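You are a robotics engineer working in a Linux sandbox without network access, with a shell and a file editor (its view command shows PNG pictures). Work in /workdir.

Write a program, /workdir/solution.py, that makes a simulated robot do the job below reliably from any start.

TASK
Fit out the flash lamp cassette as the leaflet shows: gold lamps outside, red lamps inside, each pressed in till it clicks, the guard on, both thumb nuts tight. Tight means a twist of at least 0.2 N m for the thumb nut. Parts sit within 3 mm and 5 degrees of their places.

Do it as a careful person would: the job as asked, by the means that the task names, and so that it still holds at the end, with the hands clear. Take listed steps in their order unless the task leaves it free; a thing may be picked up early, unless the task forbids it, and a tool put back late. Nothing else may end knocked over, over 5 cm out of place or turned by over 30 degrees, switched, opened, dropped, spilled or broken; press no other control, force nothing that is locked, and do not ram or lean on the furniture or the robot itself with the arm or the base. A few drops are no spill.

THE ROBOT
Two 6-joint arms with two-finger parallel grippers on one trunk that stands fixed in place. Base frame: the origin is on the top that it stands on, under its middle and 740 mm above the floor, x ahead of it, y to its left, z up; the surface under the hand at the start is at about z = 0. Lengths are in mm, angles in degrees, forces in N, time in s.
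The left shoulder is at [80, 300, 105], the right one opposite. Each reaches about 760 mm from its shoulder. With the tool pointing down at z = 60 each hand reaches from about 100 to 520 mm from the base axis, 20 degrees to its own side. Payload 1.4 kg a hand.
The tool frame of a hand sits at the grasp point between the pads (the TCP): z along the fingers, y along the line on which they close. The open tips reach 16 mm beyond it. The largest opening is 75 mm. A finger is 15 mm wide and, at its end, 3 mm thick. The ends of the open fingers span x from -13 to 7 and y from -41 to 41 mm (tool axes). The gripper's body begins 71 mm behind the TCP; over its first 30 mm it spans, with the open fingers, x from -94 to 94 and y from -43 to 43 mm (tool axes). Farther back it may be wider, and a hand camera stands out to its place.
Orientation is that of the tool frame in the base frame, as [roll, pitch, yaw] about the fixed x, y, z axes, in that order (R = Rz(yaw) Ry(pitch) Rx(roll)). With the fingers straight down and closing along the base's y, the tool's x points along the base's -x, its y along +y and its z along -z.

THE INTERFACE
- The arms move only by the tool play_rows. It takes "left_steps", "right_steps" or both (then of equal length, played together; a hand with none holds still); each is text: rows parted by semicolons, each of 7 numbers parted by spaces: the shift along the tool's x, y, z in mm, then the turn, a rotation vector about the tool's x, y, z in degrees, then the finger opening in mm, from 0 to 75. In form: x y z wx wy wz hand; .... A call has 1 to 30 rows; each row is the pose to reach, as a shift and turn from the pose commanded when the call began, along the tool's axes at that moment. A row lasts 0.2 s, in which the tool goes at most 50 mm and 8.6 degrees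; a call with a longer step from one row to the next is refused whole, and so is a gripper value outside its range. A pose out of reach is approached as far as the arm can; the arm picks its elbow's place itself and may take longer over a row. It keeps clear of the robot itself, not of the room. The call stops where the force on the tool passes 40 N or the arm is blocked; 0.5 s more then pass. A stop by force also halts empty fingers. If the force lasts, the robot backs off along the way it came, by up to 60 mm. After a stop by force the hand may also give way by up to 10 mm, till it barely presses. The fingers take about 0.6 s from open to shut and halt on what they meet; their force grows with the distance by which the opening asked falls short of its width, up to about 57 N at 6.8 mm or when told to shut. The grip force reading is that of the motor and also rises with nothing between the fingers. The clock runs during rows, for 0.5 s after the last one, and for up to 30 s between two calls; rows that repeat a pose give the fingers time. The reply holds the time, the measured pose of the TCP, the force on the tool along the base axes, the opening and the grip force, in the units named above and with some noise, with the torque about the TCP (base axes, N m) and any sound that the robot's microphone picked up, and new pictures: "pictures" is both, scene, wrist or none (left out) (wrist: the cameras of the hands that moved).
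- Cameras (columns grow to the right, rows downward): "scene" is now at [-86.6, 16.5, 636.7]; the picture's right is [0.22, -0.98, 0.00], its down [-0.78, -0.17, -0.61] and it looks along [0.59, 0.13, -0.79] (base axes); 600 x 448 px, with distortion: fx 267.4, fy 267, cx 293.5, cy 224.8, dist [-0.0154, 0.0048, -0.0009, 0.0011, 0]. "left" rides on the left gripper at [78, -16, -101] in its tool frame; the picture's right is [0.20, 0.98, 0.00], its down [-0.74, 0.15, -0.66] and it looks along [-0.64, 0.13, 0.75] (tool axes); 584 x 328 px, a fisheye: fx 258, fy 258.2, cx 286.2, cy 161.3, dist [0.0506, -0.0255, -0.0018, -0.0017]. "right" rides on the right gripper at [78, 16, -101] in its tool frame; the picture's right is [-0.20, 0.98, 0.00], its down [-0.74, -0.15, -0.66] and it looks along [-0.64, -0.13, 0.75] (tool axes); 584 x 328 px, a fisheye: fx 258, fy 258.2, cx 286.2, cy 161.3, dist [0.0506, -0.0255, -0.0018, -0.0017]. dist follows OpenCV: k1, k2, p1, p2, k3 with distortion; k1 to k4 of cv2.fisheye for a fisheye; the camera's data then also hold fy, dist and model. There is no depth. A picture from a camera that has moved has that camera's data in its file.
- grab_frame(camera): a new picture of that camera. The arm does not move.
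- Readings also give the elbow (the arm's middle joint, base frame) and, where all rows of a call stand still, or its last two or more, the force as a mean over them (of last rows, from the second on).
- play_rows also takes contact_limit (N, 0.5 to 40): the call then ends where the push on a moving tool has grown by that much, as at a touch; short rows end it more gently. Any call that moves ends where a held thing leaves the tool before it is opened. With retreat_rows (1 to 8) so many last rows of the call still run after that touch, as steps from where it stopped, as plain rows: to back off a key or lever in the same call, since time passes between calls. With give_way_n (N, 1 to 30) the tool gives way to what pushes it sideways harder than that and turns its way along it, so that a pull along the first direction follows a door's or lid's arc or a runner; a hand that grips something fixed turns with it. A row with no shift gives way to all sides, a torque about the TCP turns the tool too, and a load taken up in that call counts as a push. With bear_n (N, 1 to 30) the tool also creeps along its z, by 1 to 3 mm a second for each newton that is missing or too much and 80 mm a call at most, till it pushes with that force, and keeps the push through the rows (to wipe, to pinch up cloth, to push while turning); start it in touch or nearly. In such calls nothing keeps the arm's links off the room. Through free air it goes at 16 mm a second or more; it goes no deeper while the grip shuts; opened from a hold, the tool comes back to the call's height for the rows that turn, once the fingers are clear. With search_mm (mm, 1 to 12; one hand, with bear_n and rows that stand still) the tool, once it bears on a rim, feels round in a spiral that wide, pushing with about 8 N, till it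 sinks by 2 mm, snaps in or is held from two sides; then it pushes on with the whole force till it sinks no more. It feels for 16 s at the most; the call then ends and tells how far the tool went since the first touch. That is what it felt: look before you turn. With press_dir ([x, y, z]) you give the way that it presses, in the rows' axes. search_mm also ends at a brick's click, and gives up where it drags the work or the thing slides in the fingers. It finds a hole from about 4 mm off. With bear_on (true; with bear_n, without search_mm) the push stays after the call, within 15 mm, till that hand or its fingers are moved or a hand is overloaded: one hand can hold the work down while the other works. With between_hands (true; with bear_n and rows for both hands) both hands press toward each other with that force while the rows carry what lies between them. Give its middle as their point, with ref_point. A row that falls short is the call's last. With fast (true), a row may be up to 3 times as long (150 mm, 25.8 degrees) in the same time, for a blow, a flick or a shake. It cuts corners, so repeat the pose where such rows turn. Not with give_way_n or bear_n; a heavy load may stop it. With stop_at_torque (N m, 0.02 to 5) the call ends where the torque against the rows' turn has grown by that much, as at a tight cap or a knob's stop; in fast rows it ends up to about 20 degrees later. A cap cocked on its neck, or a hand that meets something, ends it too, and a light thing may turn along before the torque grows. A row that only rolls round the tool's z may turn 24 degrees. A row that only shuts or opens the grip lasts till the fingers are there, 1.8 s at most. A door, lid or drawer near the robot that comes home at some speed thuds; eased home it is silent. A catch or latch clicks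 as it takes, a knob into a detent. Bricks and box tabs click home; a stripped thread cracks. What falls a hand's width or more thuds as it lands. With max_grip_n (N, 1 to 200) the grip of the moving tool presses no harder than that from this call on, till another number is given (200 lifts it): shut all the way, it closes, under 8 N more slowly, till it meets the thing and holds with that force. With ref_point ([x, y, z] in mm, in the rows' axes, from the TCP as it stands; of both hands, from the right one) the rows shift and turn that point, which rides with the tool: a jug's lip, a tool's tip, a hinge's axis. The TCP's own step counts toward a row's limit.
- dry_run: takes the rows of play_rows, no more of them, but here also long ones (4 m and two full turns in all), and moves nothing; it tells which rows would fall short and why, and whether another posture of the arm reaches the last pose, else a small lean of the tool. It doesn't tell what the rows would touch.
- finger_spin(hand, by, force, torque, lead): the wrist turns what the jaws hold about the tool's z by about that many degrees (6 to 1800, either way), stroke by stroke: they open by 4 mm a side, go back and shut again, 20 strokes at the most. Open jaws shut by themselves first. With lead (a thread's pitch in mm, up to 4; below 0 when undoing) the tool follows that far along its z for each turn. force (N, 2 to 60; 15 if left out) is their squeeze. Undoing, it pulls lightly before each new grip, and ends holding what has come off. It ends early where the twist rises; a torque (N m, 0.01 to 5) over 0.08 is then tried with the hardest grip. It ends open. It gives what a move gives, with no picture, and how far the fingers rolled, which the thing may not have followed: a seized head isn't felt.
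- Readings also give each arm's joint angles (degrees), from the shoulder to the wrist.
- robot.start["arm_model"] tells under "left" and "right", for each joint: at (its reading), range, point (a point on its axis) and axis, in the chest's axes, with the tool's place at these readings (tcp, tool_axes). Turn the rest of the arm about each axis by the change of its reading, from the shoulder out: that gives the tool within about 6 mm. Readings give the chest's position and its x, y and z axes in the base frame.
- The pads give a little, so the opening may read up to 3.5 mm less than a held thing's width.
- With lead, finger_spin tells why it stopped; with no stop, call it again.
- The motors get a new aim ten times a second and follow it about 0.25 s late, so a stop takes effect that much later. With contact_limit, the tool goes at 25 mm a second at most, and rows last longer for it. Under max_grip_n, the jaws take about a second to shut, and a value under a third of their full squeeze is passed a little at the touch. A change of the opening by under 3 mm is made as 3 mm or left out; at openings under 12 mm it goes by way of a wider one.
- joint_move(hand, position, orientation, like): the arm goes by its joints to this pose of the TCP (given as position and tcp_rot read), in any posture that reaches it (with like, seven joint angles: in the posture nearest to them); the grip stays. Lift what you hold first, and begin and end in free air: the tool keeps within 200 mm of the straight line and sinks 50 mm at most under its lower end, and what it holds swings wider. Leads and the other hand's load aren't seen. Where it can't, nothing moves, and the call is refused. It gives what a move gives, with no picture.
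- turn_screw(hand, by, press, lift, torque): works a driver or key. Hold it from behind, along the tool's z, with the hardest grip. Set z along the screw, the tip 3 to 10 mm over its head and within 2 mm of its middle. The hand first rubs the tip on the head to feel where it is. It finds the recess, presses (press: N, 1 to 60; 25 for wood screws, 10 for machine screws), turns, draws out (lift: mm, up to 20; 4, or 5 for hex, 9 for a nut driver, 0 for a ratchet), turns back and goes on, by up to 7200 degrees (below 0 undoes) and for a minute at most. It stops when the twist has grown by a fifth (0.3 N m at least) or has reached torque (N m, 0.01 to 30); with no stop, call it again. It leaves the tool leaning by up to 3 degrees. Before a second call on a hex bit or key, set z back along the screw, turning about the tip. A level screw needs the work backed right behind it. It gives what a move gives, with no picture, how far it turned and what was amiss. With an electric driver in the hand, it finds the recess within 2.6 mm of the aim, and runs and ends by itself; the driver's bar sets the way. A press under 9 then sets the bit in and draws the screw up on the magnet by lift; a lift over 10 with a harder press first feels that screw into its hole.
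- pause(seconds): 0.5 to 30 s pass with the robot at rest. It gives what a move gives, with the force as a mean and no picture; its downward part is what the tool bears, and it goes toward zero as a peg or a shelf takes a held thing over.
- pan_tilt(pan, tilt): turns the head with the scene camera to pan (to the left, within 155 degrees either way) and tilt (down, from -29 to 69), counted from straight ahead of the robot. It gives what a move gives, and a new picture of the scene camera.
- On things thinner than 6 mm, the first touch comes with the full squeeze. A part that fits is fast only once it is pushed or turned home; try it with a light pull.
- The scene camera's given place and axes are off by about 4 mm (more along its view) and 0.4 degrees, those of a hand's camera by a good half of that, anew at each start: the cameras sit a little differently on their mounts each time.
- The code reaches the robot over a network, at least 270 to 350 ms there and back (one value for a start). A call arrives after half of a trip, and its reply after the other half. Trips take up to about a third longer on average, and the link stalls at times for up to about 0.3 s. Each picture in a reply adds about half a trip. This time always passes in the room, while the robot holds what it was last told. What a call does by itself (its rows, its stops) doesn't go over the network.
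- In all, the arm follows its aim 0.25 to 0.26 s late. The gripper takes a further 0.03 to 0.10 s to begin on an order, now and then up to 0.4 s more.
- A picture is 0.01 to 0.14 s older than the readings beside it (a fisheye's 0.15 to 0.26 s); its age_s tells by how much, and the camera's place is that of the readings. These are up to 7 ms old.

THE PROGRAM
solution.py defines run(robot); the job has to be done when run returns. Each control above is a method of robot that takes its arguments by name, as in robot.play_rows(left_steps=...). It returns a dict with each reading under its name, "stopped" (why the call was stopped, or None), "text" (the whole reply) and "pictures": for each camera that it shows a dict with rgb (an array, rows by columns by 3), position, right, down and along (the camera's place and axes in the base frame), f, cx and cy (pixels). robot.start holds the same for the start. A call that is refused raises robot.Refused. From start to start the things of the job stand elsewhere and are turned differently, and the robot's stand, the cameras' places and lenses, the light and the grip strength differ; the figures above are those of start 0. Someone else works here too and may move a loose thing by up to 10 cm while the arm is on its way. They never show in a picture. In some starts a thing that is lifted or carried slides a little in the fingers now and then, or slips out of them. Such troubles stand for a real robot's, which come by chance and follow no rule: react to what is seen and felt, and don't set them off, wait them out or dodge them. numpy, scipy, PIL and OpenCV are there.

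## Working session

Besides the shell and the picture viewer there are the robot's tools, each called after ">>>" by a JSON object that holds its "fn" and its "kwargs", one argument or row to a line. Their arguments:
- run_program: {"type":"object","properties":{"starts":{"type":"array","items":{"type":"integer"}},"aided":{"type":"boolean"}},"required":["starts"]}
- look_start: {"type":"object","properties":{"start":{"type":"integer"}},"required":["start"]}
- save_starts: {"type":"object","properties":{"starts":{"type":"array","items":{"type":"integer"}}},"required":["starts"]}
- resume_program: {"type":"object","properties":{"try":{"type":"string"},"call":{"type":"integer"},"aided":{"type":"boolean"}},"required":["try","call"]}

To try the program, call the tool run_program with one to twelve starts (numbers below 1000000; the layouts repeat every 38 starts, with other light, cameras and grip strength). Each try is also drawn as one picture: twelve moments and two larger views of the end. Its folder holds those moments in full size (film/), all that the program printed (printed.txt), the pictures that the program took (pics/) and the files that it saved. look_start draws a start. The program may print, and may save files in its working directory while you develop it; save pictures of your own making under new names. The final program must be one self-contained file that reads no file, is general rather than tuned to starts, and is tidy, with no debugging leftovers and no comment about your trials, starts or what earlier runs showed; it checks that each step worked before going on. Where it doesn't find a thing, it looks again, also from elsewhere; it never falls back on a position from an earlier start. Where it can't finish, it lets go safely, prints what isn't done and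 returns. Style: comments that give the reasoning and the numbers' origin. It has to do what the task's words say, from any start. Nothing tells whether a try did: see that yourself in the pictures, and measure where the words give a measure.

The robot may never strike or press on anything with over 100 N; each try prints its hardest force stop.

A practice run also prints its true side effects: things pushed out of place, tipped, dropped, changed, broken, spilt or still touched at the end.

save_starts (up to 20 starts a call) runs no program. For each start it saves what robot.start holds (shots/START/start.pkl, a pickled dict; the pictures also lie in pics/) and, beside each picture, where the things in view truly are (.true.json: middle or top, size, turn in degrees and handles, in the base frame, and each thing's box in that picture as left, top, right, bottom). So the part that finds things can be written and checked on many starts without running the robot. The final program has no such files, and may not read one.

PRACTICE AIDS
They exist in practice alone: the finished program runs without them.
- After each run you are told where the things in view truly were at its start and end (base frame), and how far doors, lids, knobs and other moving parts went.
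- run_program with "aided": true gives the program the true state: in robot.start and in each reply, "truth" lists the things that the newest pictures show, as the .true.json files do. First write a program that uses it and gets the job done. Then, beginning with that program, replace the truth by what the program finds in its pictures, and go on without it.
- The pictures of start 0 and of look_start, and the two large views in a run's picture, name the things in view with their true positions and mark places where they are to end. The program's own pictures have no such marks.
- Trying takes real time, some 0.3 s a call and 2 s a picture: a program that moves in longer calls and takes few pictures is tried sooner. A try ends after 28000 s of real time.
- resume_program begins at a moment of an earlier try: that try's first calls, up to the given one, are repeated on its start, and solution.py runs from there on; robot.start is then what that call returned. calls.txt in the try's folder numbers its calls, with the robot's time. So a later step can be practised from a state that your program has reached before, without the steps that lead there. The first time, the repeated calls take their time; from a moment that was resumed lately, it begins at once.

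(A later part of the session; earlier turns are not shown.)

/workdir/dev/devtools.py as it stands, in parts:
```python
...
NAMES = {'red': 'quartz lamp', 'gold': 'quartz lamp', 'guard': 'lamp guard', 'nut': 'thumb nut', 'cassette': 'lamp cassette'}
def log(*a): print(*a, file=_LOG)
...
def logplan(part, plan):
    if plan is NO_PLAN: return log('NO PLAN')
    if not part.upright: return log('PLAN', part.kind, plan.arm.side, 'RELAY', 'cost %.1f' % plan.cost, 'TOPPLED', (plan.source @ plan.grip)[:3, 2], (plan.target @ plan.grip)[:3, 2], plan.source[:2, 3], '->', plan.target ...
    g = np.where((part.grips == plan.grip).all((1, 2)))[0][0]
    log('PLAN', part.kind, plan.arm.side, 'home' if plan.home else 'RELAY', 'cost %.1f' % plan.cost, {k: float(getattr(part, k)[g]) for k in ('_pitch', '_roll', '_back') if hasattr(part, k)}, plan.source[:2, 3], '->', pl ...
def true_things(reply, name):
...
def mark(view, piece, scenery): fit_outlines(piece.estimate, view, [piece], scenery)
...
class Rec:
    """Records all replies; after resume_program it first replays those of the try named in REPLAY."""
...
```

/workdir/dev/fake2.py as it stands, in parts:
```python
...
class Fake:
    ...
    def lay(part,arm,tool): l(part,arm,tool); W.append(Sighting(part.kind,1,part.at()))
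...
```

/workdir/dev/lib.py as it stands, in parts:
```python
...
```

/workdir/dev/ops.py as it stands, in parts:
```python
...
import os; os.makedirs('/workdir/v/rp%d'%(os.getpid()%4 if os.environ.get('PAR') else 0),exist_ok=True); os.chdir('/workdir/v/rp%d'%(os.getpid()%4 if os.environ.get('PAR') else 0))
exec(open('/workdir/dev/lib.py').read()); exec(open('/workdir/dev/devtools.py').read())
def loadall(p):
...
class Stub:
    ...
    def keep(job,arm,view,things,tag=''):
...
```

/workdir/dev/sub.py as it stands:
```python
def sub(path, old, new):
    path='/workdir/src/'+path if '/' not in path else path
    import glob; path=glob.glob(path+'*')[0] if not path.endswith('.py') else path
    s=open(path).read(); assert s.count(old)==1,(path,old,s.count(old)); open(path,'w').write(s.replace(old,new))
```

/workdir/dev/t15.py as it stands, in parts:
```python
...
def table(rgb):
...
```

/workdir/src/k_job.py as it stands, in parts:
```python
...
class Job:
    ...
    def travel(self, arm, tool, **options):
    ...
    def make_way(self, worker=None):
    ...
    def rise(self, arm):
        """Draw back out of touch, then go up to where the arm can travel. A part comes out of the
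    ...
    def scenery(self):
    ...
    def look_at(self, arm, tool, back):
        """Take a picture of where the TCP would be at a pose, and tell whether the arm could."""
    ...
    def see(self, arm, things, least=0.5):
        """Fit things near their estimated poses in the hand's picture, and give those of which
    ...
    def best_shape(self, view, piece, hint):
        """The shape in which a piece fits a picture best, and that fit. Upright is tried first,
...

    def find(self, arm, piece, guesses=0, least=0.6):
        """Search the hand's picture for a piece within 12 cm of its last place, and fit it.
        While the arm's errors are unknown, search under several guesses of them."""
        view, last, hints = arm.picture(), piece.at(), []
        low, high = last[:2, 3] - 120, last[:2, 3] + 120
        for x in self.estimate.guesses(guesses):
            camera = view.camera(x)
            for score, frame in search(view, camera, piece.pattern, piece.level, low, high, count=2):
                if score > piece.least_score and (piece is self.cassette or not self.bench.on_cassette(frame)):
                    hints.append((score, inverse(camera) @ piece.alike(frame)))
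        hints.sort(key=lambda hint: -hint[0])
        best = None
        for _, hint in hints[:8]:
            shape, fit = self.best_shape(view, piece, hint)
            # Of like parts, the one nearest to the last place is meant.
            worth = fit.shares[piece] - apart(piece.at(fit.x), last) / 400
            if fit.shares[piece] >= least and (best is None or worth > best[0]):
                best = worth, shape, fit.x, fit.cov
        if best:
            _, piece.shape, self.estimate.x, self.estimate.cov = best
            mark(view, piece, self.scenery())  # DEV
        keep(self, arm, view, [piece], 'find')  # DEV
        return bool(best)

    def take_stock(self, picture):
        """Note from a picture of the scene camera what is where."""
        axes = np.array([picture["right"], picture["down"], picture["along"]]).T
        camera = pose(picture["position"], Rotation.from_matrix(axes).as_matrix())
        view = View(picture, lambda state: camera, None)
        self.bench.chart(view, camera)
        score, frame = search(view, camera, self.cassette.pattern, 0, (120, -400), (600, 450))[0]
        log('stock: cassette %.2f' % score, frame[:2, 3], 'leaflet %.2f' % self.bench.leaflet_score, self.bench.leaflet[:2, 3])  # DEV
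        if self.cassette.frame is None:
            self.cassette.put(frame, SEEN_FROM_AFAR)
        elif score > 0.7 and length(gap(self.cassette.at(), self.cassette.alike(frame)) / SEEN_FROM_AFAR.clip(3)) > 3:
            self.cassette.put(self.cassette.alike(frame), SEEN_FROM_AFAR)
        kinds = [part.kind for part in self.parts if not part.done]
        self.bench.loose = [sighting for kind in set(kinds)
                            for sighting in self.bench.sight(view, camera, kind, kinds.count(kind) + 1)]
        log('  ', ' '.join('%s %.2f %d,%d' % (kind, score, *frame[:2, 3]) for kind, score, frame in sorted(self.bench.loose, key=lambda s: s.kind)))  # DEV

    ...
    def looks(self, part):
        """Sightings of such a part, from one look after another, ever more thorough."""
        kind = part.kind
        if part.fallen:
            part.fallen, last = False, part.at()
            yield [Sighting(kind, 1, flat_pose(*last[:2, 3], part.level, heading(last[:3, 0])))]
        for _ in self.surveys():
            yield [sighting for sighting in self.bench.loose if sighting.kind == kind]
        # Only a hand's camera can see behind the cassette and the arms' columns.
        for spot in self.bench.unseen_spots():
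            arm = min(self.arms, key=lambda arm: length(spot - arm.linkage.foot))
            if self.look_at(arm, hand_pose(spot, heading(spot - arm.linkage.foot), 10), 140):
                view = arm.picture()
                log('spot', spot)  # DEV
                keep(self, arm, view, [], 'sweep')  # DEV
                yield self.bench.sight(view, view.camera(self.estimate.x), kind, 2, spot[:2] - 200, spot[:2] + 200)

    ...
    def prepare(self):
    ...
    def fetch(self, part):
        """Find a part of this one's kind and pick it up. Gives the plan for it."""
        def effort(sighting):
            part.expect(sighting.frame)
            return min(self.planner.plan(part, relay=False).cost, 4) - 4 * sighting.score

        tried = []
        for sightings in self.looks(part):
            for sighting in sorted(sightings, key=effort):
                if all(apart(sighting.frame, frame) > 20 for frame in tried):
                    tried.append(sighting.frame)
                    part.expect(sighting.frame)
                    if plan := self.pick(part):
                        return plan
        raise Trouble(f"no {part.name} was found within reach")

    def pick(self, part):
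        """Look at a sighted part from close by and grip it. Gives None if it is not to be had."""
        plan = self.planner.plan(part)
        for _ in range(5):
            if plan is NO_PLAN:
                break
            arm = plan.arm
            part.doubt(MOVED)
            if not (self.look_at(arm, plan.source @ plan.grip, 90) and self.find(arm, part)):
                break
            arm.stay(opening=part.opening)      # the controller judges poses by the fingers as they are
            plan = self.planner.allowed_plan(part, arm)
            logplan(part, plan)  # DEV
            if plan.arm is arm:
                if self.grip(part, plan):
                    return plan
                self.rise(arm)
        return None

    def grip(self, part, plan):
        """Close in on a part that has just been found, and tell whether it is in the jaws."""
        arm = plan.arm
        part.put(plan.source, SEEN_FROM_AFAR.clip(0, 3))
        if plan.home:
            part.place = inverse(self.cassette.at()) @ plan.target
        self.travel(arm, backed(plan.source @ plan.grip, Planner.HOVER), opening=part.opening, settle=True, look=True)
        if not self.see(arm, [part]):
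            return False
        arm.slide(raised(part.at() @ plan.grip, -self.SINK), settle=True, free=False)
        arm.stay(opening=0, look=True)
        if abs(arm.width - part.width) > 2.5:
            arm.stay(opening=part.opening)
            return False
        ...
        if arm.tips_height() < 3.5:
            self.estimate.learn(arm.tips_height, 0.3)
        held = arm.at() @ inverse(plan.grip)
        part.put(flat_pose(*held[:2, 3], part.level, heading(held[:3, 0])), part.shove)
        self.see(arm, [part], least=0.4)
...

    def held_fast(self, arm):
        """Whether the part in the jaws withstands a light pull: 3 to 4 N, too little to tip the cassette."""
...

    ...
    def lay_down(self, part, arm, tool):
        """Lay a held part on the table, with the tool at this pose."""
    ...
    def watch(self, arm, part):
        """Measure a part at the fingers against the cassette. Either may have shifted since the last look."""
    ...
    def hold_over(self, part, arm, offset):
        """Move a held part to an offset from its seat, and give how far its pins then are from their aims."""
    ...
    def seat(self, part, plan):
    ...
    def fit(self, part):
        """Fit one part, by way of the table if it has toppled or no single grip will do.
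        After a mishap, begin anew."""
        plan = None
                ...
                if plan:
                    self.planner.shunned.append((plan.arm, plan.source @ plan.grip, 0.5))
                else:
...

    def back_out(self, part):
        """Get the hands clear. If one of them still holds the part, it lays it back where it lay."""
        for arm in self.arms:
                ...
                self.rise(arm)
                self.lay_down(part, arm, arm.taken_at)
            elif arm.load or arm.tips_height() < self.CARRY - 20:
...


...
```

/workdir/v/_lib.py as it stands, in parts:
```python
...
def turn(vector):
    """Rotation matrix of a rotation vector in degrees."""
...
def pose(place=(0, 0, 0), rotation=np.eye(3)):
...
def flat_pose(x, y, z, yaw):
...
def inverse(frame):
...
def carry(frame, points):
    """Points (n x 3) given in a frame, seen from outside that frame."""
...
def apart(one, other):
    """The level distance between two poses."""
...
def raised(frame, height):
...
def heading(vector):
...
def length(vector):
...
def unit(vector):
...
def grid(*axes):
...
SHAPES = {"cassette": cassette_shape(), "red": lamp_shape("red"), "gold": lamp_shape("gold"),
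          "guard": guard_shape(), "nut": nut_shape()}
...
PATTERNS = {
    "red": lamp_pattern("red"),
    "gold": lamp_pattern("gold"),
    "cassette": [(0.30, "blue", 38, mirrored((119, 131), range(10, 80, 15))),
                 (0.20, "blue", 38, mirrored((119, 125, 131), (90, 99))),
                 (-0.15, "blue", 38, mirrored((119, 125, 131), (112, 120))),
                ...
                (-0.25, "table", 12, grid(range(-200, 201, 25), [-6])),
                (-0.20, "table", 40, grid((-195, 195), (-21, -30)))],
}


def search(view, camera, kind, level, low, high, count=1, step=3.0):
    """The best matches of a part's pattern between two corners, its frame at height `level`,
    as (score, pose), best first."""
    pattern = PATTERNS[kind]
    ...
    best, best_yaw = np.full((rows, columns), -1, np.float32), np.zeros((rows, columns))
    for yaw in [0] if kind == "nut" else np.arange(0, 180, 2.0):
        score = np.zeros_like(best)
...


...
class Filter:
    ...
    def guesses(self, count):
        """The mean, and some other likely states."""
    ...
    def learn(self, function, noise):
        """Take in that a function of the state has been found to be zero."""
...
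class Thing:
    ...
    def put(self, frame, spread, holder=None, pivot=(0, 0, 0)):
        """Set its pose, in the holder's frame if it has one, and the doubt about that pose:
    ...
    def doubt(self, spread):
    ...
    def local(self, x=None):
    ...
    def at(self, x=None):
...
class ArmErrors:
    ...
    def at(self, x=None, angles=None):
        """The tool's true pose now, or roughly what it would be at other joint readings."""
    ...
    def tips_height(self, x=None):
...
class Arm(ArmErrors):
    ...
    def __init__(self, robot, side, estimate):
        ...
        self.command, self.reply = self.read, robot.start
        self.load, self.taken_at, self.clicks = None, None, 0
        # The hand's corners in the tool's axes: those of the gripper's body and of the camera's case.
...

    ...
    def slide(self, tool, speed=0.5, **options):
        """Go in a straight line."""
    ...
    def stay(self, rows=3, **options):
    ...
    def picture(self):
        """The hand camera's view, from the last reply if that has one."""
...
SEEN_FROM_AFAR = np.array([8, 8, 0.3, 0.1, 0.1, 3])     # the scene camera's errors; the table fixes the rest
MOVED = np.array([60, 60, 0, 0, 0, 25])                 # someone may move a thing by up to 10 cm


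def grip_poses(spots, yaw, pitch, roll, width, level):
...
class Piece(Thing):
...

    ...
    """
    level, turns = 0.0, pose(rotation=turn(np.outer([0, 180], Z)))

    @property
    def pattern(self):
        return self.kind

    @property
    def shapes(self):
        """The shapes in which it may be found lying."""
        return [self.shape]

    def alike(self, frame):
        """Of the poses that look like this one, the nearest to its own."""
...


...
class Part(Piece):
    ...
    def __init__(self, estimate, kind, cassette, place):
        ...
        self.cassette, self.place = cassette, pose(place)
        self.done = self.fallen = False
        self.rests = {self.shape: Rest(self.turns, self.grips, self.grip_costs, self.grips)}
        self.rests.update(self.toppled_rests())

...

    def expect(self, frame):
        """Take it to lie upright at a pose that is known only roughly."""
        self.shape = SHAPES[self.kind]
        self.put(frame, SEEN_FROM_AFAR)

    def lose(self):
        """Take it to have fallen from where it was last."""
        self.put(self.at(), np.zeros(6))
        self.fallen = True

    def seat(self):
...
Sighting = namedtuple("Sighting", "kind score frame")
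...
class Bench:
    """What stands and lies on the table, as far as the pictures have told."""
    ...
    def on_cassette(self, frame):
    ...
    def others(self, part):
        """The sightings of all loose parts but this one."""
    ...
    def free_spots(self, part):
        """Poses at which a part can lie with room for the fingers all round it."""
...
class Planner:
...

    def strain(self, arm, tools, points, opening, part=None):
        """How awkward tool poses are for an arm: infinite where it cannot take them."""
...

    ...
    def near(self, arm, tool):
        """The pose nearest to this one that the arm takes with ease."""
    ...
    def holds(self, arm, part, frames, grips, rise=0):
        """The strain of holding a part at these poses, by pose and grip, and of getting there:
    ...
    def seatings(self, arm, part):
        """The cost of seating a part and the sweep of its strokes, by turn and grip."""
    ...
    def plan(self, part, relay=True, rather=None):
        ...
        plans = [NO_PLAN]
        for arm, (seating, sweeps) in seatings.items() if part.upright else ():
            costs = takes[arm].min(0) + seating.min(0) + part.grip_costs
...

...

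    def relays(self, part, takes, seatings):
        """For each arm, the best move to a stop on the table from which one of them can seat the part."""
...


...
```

View /workdir/v/a.png

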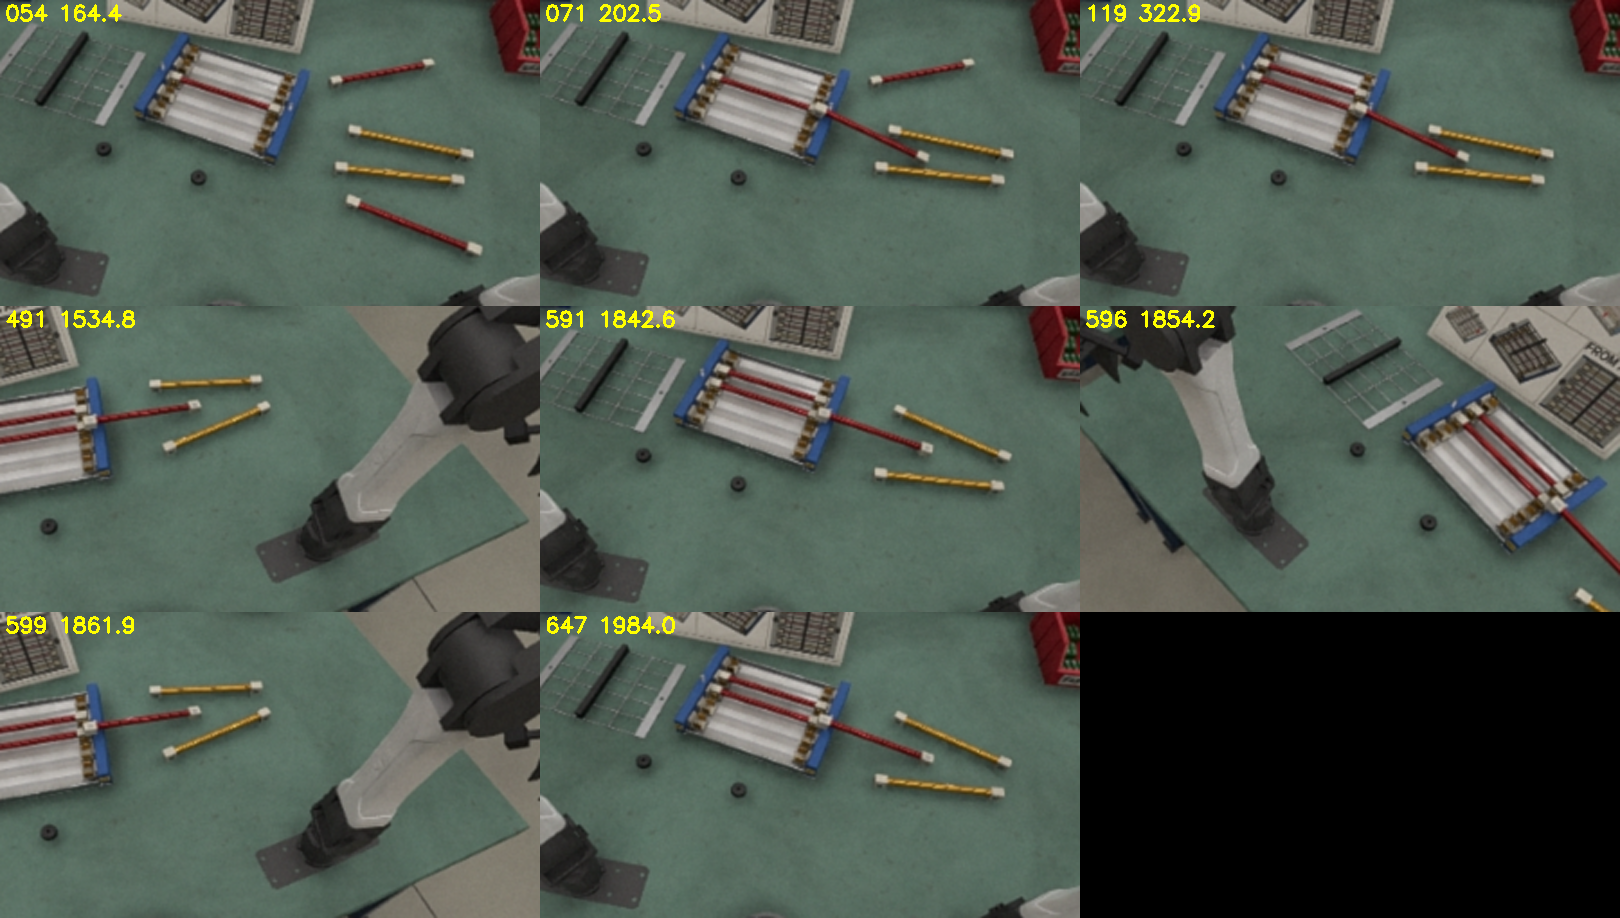

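```bash
cd /workdir && cp -r src v/src_033 && python3 - <<'E'
import sys; sys.path.insert(0,'dev')
from sub import sub
sub('c_','''                (-0.20, "table", 40, grid((-195, 195), (-21, -30)))],
}
''','''                (-0.20, "table", 40, grid((-195, 195), (-21, -30)))],
}
# A part that has fallen onto something has no table round it; that its main colour ends must do.
PATTERNS.update({"askew " + kind: [(-weight, PATTERNS[kind][0][1], *where) if colour == "table"
                                   else (weight, colour, *where) for weight, colour, *where in PATTERNS[kind]]
                 for kind in ("red", "gold", "guard", "nut")})
''')
sub('c_','''for yaw in [0] if kind == "nut" else''','''for yaw in [0] if "nut" in kind else''')
sub('h_','''# someone may move a thing by up to 10 cm
''','''# someone may move a thing by up to 10 cm
ASKEW = np.array([0, 0, 25, 5, 10, 0])                  # a fallen part may lie on the cassette or lean on it
''')
sub('h_','''    level, turns = 0.0, pose(rotation=turn(np.outer([0, 180], Z)))

    @property
    def pattern(self):
        return self.kind

''','''    level, turns = 0.0, pose(rotation=turn(np.outer([0, 180], Z)))
    askew = False       # whether it lies on something other than the table

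''')
sub('h_','''        self.done = self.fallen = False
''','''        self.done, self.falls = False, []
''')
sub('h_','''    @property
    def shapes(self):
        return list(self.rests)
''','''    @property
    def pattern(self):
        return "askew " + self.kind if self.askew else self.kind

    @property
    def shapes(self):
        return list(self.rests)
''')
sub('h_','''    def expect(self, frame):
        """Take it to lie upright at a pose that is known only roughly."""
        self.shape = SHAPES[self.kind]
        self.put(frame, SEEN_FROM_AFAR)

    def lose(self):
        """Take it to have fallen from where it was last."""
        self.put(self.at(), np.zeros(6))
        self.fallen = True
''','''    def on_table(self, frame):
        return flat_pose(*frame[:2, 3], self.level, heading(frame[:3, 0]))

    def expect(self, frame, askew=False):
        """Take it to lie upright at a place that is known only roughly."""
        self.shape, self.askew = SHAPES[self.kind], askew
        self.put(self.on_table(frame), SEEN_FROM_AFAR + askew * ASKEW)

    def lose(self):
        """Take it to have fallen from where it was last."""
        self.expect(self.at())
        self.falls.append(self.at())
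''')
sub('j_','''        for arm, (seating, sweeps) in seatings.items() if part.upright else ():''','''        for arm, (seating, sweeps) in seatings.items() if part.upright and not part.askew else ():''')
sub('j_','''    def relays(self, part, takes, seatings):''','''    def set_down(self, arm):
        """The tool pose that lays the part in hand on a free spot nearby, or else back where it lay."""
        part = arm.load
        frames = (self.bench.free_spots(part)[:, None] @ part.turns[::3 if part.kind == "nut" else 1]).reshape(-1, 4, 4)
        frames = np.concatenate([frames, [arm.plan.source]])
        costs = self.holds(arm, part, frames, arm.plan.grip[None])[:, 0] + apart(frames, arm.plan.source) / 300
        costs[-1] = 10
        return frames[costs.argmin()] @ arm.plan.grip

    def relays(self, part, takes, seatings):''')
sub('g_','''self.load, self.taken_at, self.clicks = None, None, 0''','''self.load, self.plan, self.clicks = None, None, 0''')
s=open('src/k_job.py').read()
a=s.index('    def find(self, arm, piece'); b=s.index('    def take_stock')
s=s[:a]+'''    def find(self, arm, piece, guesses=0, least=0.6):
        """Search the hand's picture for a piece within 12 cm of its last place, and fit it.
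        While the arm's errors are unknown, search under several guesses of them."""
        view, last, hints = arm.picture(), piece.at(), []
        low, high = last[:2, 3] - 120, last[:2, 3] + 120
        anywhere = piece is self.cassette or piece.askew
        heights, count = ((8, 25, 42), 4) if piece.askew else ([0], 2)
        for camera, height in itertools.product(map(view.camera, self.estimate.guesses(guesses)), heights):
            for score, frame in search(view, camera, piece.pattern, piece.level + height, low, high, count):
                if score > piece.least_score and (anywhere or not self.bench.on_cassette(frame)):
                    hints.append((score, inverse(camera) @ piece.alike(frame)))
        hints.sort(key=lambda hint: -hint[0])
        fitted = [part.at() for part in self.parts if part.done and part.kind == piece.kind]
        best = None
        for _, hint in hints[:4 * count]:
            shape, fit = self.best_shape(view, piece, hint)
            frame = piece.at(fit.x)
            # Of like parts, the one nearest to the last place is meant, but none that is fitted already.
            worth = fit.shares[piece] - apart(frame, last) / 400
            if (fit.shares[piece] >= least and (best is None or worth > best[0])
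                    and all(length((frame - other)[:3, 3]) > 8 for other in fitted)):
                best = worth, shape, fit.x, fit.cov
        if best:
            _, piece.shape, self.estimate.x, self.estimate.cov = best
            mark(view, piece, self.scenery())  # DEV
        keep(self, arm, view, [piece], 'find')  # DEV
        return bool(best)

    def falls(self, kind):
        return [Sighting(kind, 1, frame) for part in self.parts if part.kind == kind for frame in part.falls]

    def find_part(self, arm, part):
        """Find a part on the table, or lying on something else if one of its kind has fallen."""
        last = part.at()
        for askew in (True, False) if self.falls(part.kind) else [False]:
            part.expect(last, askew)
            part.doubt(MOVED)
            if self.find(arm, part, least=0.7 if askew else 0.6):
                log('  askew', askew, carry(part.at(), part.pins).ravel())  # DEV
                if not askew or carry(part.at(), part.pins)[:, 2].max() > part.level + 8:
                    return True
        return False

'''+s[b:]
open('src/k_job.py','w').write(s)
sub('k_','''        if part.fallen:
            part.fallen, last = False, part.at()
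            yield [Sighting(kind, 1, flat_pose(*last[:2, 3], part.level, heading(last[:3, 0])))]
''','''        yield self.falls(kind)
''')
sub('k_','''            arm = plan.arm
            part.doubt(MOVED)
            if not (self.look_at(arm, plan.source @ plan.grip, 90) and self.find(arm, part)):
                break
''','''            arm, back = plan.arm, 130 if self.bench.on_cassette(part.at()) and not part.askew else 90
            if not (self.look_at(arm, plan.source @ plan.grip, back) and self.find_part(arm, part)):
                break
''')
sub('k_','''                    return plan
                self.rise(arm)
''','''                    return plan
                self.planner.shun(plan)
                self.rise(arm)
''')
sub('k_','''        part.put(plan.source, SEEN_FROM_AFAR.clip(0, 3))
''','''        part.put(plan.source, (SEEN_FROM_AFAR + part.askew * ASKEW).clip(0, 3))
''')
s=open('src/k_job.py').read()
a=s.index('        arm.slide(raised(part.at() @ plan.grip, -self.SINK), settle=True, free=False)'); b=s.index('    def held_fast')
s=s[:a]+'''        arm.slide(raised(part.at() @ plan.grip, 0 if part.askew else -self.SINK), settle=True, free=False)
        arm.stay(opening=0, look=True)
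        held = arm.at() @ inverse(plan.grip)
        # On the cassette, the jaws may have caught something that is fixed.
        if abs(arm.width - part.width) > 2.5 or (part.askew and self.held_fast(arm)):
            arm.stay(opening=part.opening)
            return False
        self.bench.loose = self.bench.others(part)
        if not part.askew:
            # One camera tells depth poorly. So the part is measured in the jaws while it still lies
            # on the table, on which the fingers rest too, unless they are found well above it.
            log('  tips at %.1f' % arm.tips_height())  # DEV
            if arm.tips_height() < 3.5:
                self.estimate.learn(arm.tips_height, 0.3)
            part.put(part.on_table(arm.at() @ inverse(plan.grip)), part.shove)
            self.see(arm, [part], least=0.4)
        in_hand = inverse(plan.grip) if part.askew else inverse(arm.at()) @ part.at()
        part.put(in_hand, part.play, arm, pivot=plan.grip[:3, 3] * (1, 1, 0))
        arm.load, arm.plan = part, plan
        return True

'''.replace("        held = arm.at() @ inverse(plan.grip)\n","")+s[b:]
open('src/k_job.py','w').write(s)
sub('k_','''                    self.planner.shunned.append((plan.arm, plan.source @ plan.grip, 0.5))''','''                    self.planner.shun(plan)''')
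sub('j_','''    def strain(self, arm, tools''','''    def shun(self, plan):
        """Rather take the part in some other way next time."""
        self.shunned.append((plan.arm, plan.source @ plan.grip, 0.5))

    def strain(self, arm, tools''')
sub('k_','''If one of them still holds the part, it lays it back where it lay."""''','''If one of them still holds the part, it lays it on the table."""''')
sub('k_','''self.lay_down(part, arm, arm.taken_at)''','''self.lay_down(part, arm, self.planner.set_down(arm))''')
sub('k_','''        """Fit one part, by way of the table if it has toppled or no single grip will do.
        After a mishap, begin anew."""''','''        """Fit one part, by way of the table if it lies amiss or no single grip will do.
        After a mishap, begin anew."""''')
sub('/workdir/dev/devtools.py',"if not part.upright: return log(","if not part.upright or part.askew: return log(")
E
grep -n "fallen\b\|taken_at" src/* dev/fake2.py dev/ops.py | grep -v "#\|\"\"\""; cat > dev/x11.py <<'E'


def run(robot):
    robot = Rec(robot)
    job = Job(robot); job.prepare(); rng = np.random.default_rng(int(robot.start['right_position'][2] * 10))
    def drop(part, dx, dy, yaw, z=85):
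        while True:
            plan = job.fetch(part); job.rise(plan.arm); arm = plan.arm
            if plan.home: break
            job.lay_down(part, arm, plan.target @ plan.grip)
        s = part.seat(); out = unit((arm.linkage.foot - s[:3, 3]) * (1, 1, 0))
        goal = flat_pose(*(s[:2, 3] + dx * out[:2] + dy * np.cross(Z, out)[:2]), 85, heading(s[:3, 0]) + yaw) @ inverse(part.local())
        job.travel(arm, job.planner.near(arm, goal), look=True)
        if z < 85: job.watch(arm, part); job.hold_over(part, arm, (part.rim + 10) * Z)
        arm.load = None; part.lose(); arm.stay(opening=part.opening); arm.stay(look=True); arm.stay(look=True); job.rise(arm)
        log('DROPPED', part.kind, np.array([dx, dy, yaw, z]), 'at', part.at()[:2, 3], [(u['centre'], u['yaw'], u['tilt']) for u in true_things(arm.reply, NAMES[part.kind])], 'time', arm.reply['time'])
    u = rng.uniform
    ways = [None, (u(0, 40), u(-30, 30), u(-25, 25)), (0, 0, 0, 40), (u(110, 170), u(-60, 60), u(-40, 40)), (u(20, 80), u(-40, 40), rng.choice([-1, 1]) * u(35, 70)),
            (u(0, 110), u(-40, 40), u(-20, 20)), None, (u(0, 50), u(-25, 25), 0)]
    ways[1:5] = [ways[i] for i in 1 + rng.permutation(4)]
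    for part, way in zip(job.parts, ways):
        if way:
            try: drop(part, *way)
            except job.mishaps as t: log('DROP FAILED', t)
        tries = [0]; fetch = job.fetch
        def counted(p):
            if tries[0] >= 2: raise SystemError('gave up')
            try: return fetch(p)
            except Trouble: tries[0] += 1; raise
        job.fetch = counted; job.bench.unseen_spots = lambda f=Bench.unseen_spots: f(job.bench)[:3 if part.falls else 99]
        try: job.fit(part)
        except SystemError: log('STOPPED'); break
        job.fetch = fetch; log('DONE', part.name)
    job.make_way()
E
cat dev/fake2.py | head -60
```

```text
# kinematic stand-in with stubbed vision: checks logic, reach and clearances on all layouts
import os; os.chdir('/workdir/v')
exec(open('/workdir/dev/lib.py').read()); exec(open('/workdir/dev/devtools.py').read())
R=Rotation
class Fake:
    class Refused(Exception): pass
    def __init__(s,n):
        s.start=shot(n); s.st=dict(s.start); s.st['stopped']=None; s.st['text']=''; s.n=0; s.turned=0; s.pics=0; s.worst=(99,); s.room=(99,)
    def play_rows(s,pictures='none',**k):
        s.st['stopped']=None; s.st['heard']='snap' if k.get('left_steps',k.get('right_steps')).count(';')==2 else None; s.pics+=pictures!='none'
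        for side in ('left','right'):
            if side+'_steps' in k:
                rows=np.array([[float(v) for v in r.split()] for r in k[side+'_steps'].split(';')]); assert len(rows)<=30 and np.isfinite(rows).all()
                P=nudge(np.r_[np.zeros((1,6)),rows[:,:6]]); d=gap(P[:-1],P[1:]); m=3 if k.get('fast') else 1
                assert length(d[:,:3]).max()<=50*m and length(d[:,3:]).max()<=8.6*m,(d,k)
                T=pose(s.st[side+'_position'],R.from_euler('xyz',s.st[side+'_tcp_rot'],degrees=True).as_matrix())@P
                arm=s.job.arms[side=='right']; room=arm.linkage.room(arm.linkage.solve(T[1:])).min(); s.room=min(s.room,(round(room),s.st['time']))
                cl=s.job.bench.clearance(carry(T,arm.body)).min(); s.worst=min(s.worst,(round(cl),round(s.st['time'])))
                if 'stop_at_torque' in k:
                    s.turned+=length(d[:,3:]).sum()
                    if s.turned>2200: s.st['stopped']='torque'; T=T[:3]; Nut.down=50
                T=T[-1]; s.st[side+'_position']=list(T[:3,3]); s.st[side+'_tcp_rot']=list(R.from_matrix(T[:3,:3]).as_euler('xyz',degrees=True))
                s.st[side+'_gripper_width']=rows[-1,6] or s.part.width
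                s.st[side+'_torque']=[0,0,.5 if s.turned>2200 else .05]
                s.st['time']+=len(rows)*.2+.9
        s.n+=1; return dict(s.st)
    def __getattr__(s,n): return lambda **k: dict(s.st)
EXTRA={10:[(139,329)],21:[(133,365)],28:[(135,345)]}
for n in map(int,sys.argv[1:]) if sys.argv[1:] else range(38):
    f=Fake(n); job=f.job=Job(f); B=job.bench; T=truth(n); t0=time.time(); W=[]
    p=f.start['pictures']['scene']; C=given(p); B.chart(View(p,lambda x:C,None),C); k=0
    pts=B.cells; B.bare[:]=(pts[...,0]>110)&(pts[...,0]<600)
    for t in T:
        if t['name']=='lamp cassette': B.cassette.put(flat_pose(*t['centre'][:2],0,t['yaw']),np.zeros(6))
        if t['name']=='leaflet': B.leaflet=flat_pose(*t['centre'][:2],0,t['yaw']+180)@pose([0,96,0])
        kind={'quartz lamp':'lamp','lamp guard':'guard','thumb nut':'nut'}.get(t['name'])
        if kind=='lamp': kind=['red','gold'][k%2]; k+=1
        if kind: W.append(Sighting(kind,1,flat_pose(*t['centre'][:2],SORTS[kind].level,t['yaw'])))
    for e in EXTRA.get(n,[]): W.append(Sighting('nut',1,flat_pose(*e,0,0)))
    def stock(p): B.loose=list(W)
    job.estimate.learn=lambda *a:None; job.take_stock=stock; job.see=lambda arm,things,**k:things; job.find=lambda *a,**k:True
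    g,l=job.grip,job.lay_down
    def grip(part,plan):
        W.remove(min(W,key=lambda w:apart(w.frame,plan.source))) if 0 else W.pop(int(np.argmin([apart(w.frame,plan.source) for w in W]))); return g(part,plan)
    def lay(part,arm,tool): l(part,arm,tool); W.append(Sighting(part.kind,1,part.at()))
    job.grip,job.lay_down=grip,lay
    try:
        job.prepare()
        for part in job.parts: f.part=part; f.turned=0; job.fit(part)
        job.make_way(); res='ok'
    except Trouble as e: res=str(e)
    print(n,res,'calls',f.n,'time %.0f'%f.st['time'],'pics',f.pics,'clear',f.worst,'room',f.room,'cpu %.0f'%(time.time()-t0),flush=True)
```

```bash
cd /workdir && ls && ls src dev v | head -150 && wc -l src/* && cat dev/b.sh dev/final.sh
```

```text
__pycache__
dev
dump.py
pics
runs
shots
solution.py
src
start0
v
dev:
arm0.py
b.sh
ba.py
ba2.py
cas0.py
devtools.py
draw.py
e1.py
e2.py
e3.py
e4.py
edge0.py
fake.py
fake2.py
final.sh
fitdims.py
kin.py
kin2.py
km.py
lib.py
mont.py
ops.py
replay.py
sm.py
sub.py
t1.py
t10.py
t11.py
t12.py
t13.py
t14.py
t15.py
t16.py
t17.py
t18.py
t19.py
t2.py
t20.py
t21.py
t22.py
t23.py
t24.py
t25.py
t26.py
t27.py
t28.py
t29.py
t3.py
t30.py
t31.py
t32.py
t33.py
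t34.py
t35.py
t36.py
t37.py
t38.py
t4.py
t40.py
t41.py
t42.py
t43.py
t44.py
t45.py
t46.py
t47.py
t48.py
t49.py
t5.py
t50.py
t51.py
t52.py
t53.py
t54.py
t55.py
t56.py
t57.py
t58.py
t59.py
t6.py
t60.py
t61.py
t62.py
t63.py
t64.py
t65.py
t66.py
t67.py
t68.py
t69.py
t7.py
t70.py
t71.py
t72.py
t73.py
t74.py
t8.py
t9.py
vis0.py
x1.py
x10.py
x11.py
x2.py
x3.py
x4.py
x5.py
x6.py
x7.py
x8.py
x9.py
x_common.py
xb.sh

src:
a_geometry.py
b_shapes.py
c_vision.py
d_linkage.py
e_filter.py
f_arm.py
g_motion.py
h_parts.py
i_bench.py
j_plan.py
k_job.py

v:
_lib.py
a.png
b.png
ba.pkl
cal.pkl
final_033.py
items.pkl
k000.jpg
k001.jpg
k002.jpg
k003.jpg
k004.jpg
k005.jpg
k006.jpg
k007.jpg
k008.jpg
k009.jpg
k010.jpg
k011.jpg
k012.jpg
k013.jpg
k014.jpg
  115 src/a_geometry.py
  166 src/b_shapes.py
  195 src/c_vision.py
   93 src/d_linkage.py
  155 src/e_filter.py
   69 src/f_arm.py
  146 src/g_motion.py
  208 src/h_parts.py
   86 src/i_bench.py
  187 src/j_plan.py
  473 src/k_job.py
 1893 total
# dev build: bash dev/b.sh [RUN to replay]
cd /workdir; (cat src/[a-y]_*.py dev/devtools.py; echo "REPLAY='$(ls -d /workdir/runs/${1:-001}* | head -1)/rec.pkl'") > solution.py
# final build: no DEV lines, no devtools
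cd /workdir; cat src/[a-y]_*.py | grep -v '# DEV$' > solution.py
python3 - <<'P'
import ast,re,builtins,collections
s=open('/workdir/solution.py').read(); t=ast.parse(s)
print(len(s.splitlines()),'lines; long:',[(i+1,len(l)) for i,l in enumerate(s.splitlines()) if len(l)>120])
words=collections.Counter(re.findall(r'[A-Za-z_]\w*',re.sub(r'(?s)""".*?"""|#[^\n]*','',s)))
defs={n.name for n in ast.walk(t) if isinstance(n,(ast.FunctionDef,ast.ClassDef))}|{n.id for n in ast.walk(t) if isinstance(n,ast.Name) and isinstance(n.ctx,ast.Store)}|{n.attr for n in ast.walk(t) if isinstance(n,ast.Attribute) and isinstance(n.ctx,ast.Store)}|{a.arg for a in ast.walk(t) if isinstance(a,ast.arg)}|{(a.asname or a.name) for n in ast.walk(t) if isinstance(n,(ast.Import,ast.ImportFrom)) for a in n.names}|{h.name for h in ast.walk(t) if isinstance(h,ast.ExceptHandler)}
print('used once:',[d for d in defs if d and words[d]==1])
print('undefined:',{n.id for n in ast.walk(t) if isinstance(n,ast.Name)}-defs-set(dir(builtins)))
print('suspect:',re.findall(r'.*\b(?:DEV|truth|open\(|pickle|trial|debug|TODO)\b.*',s))
P
```

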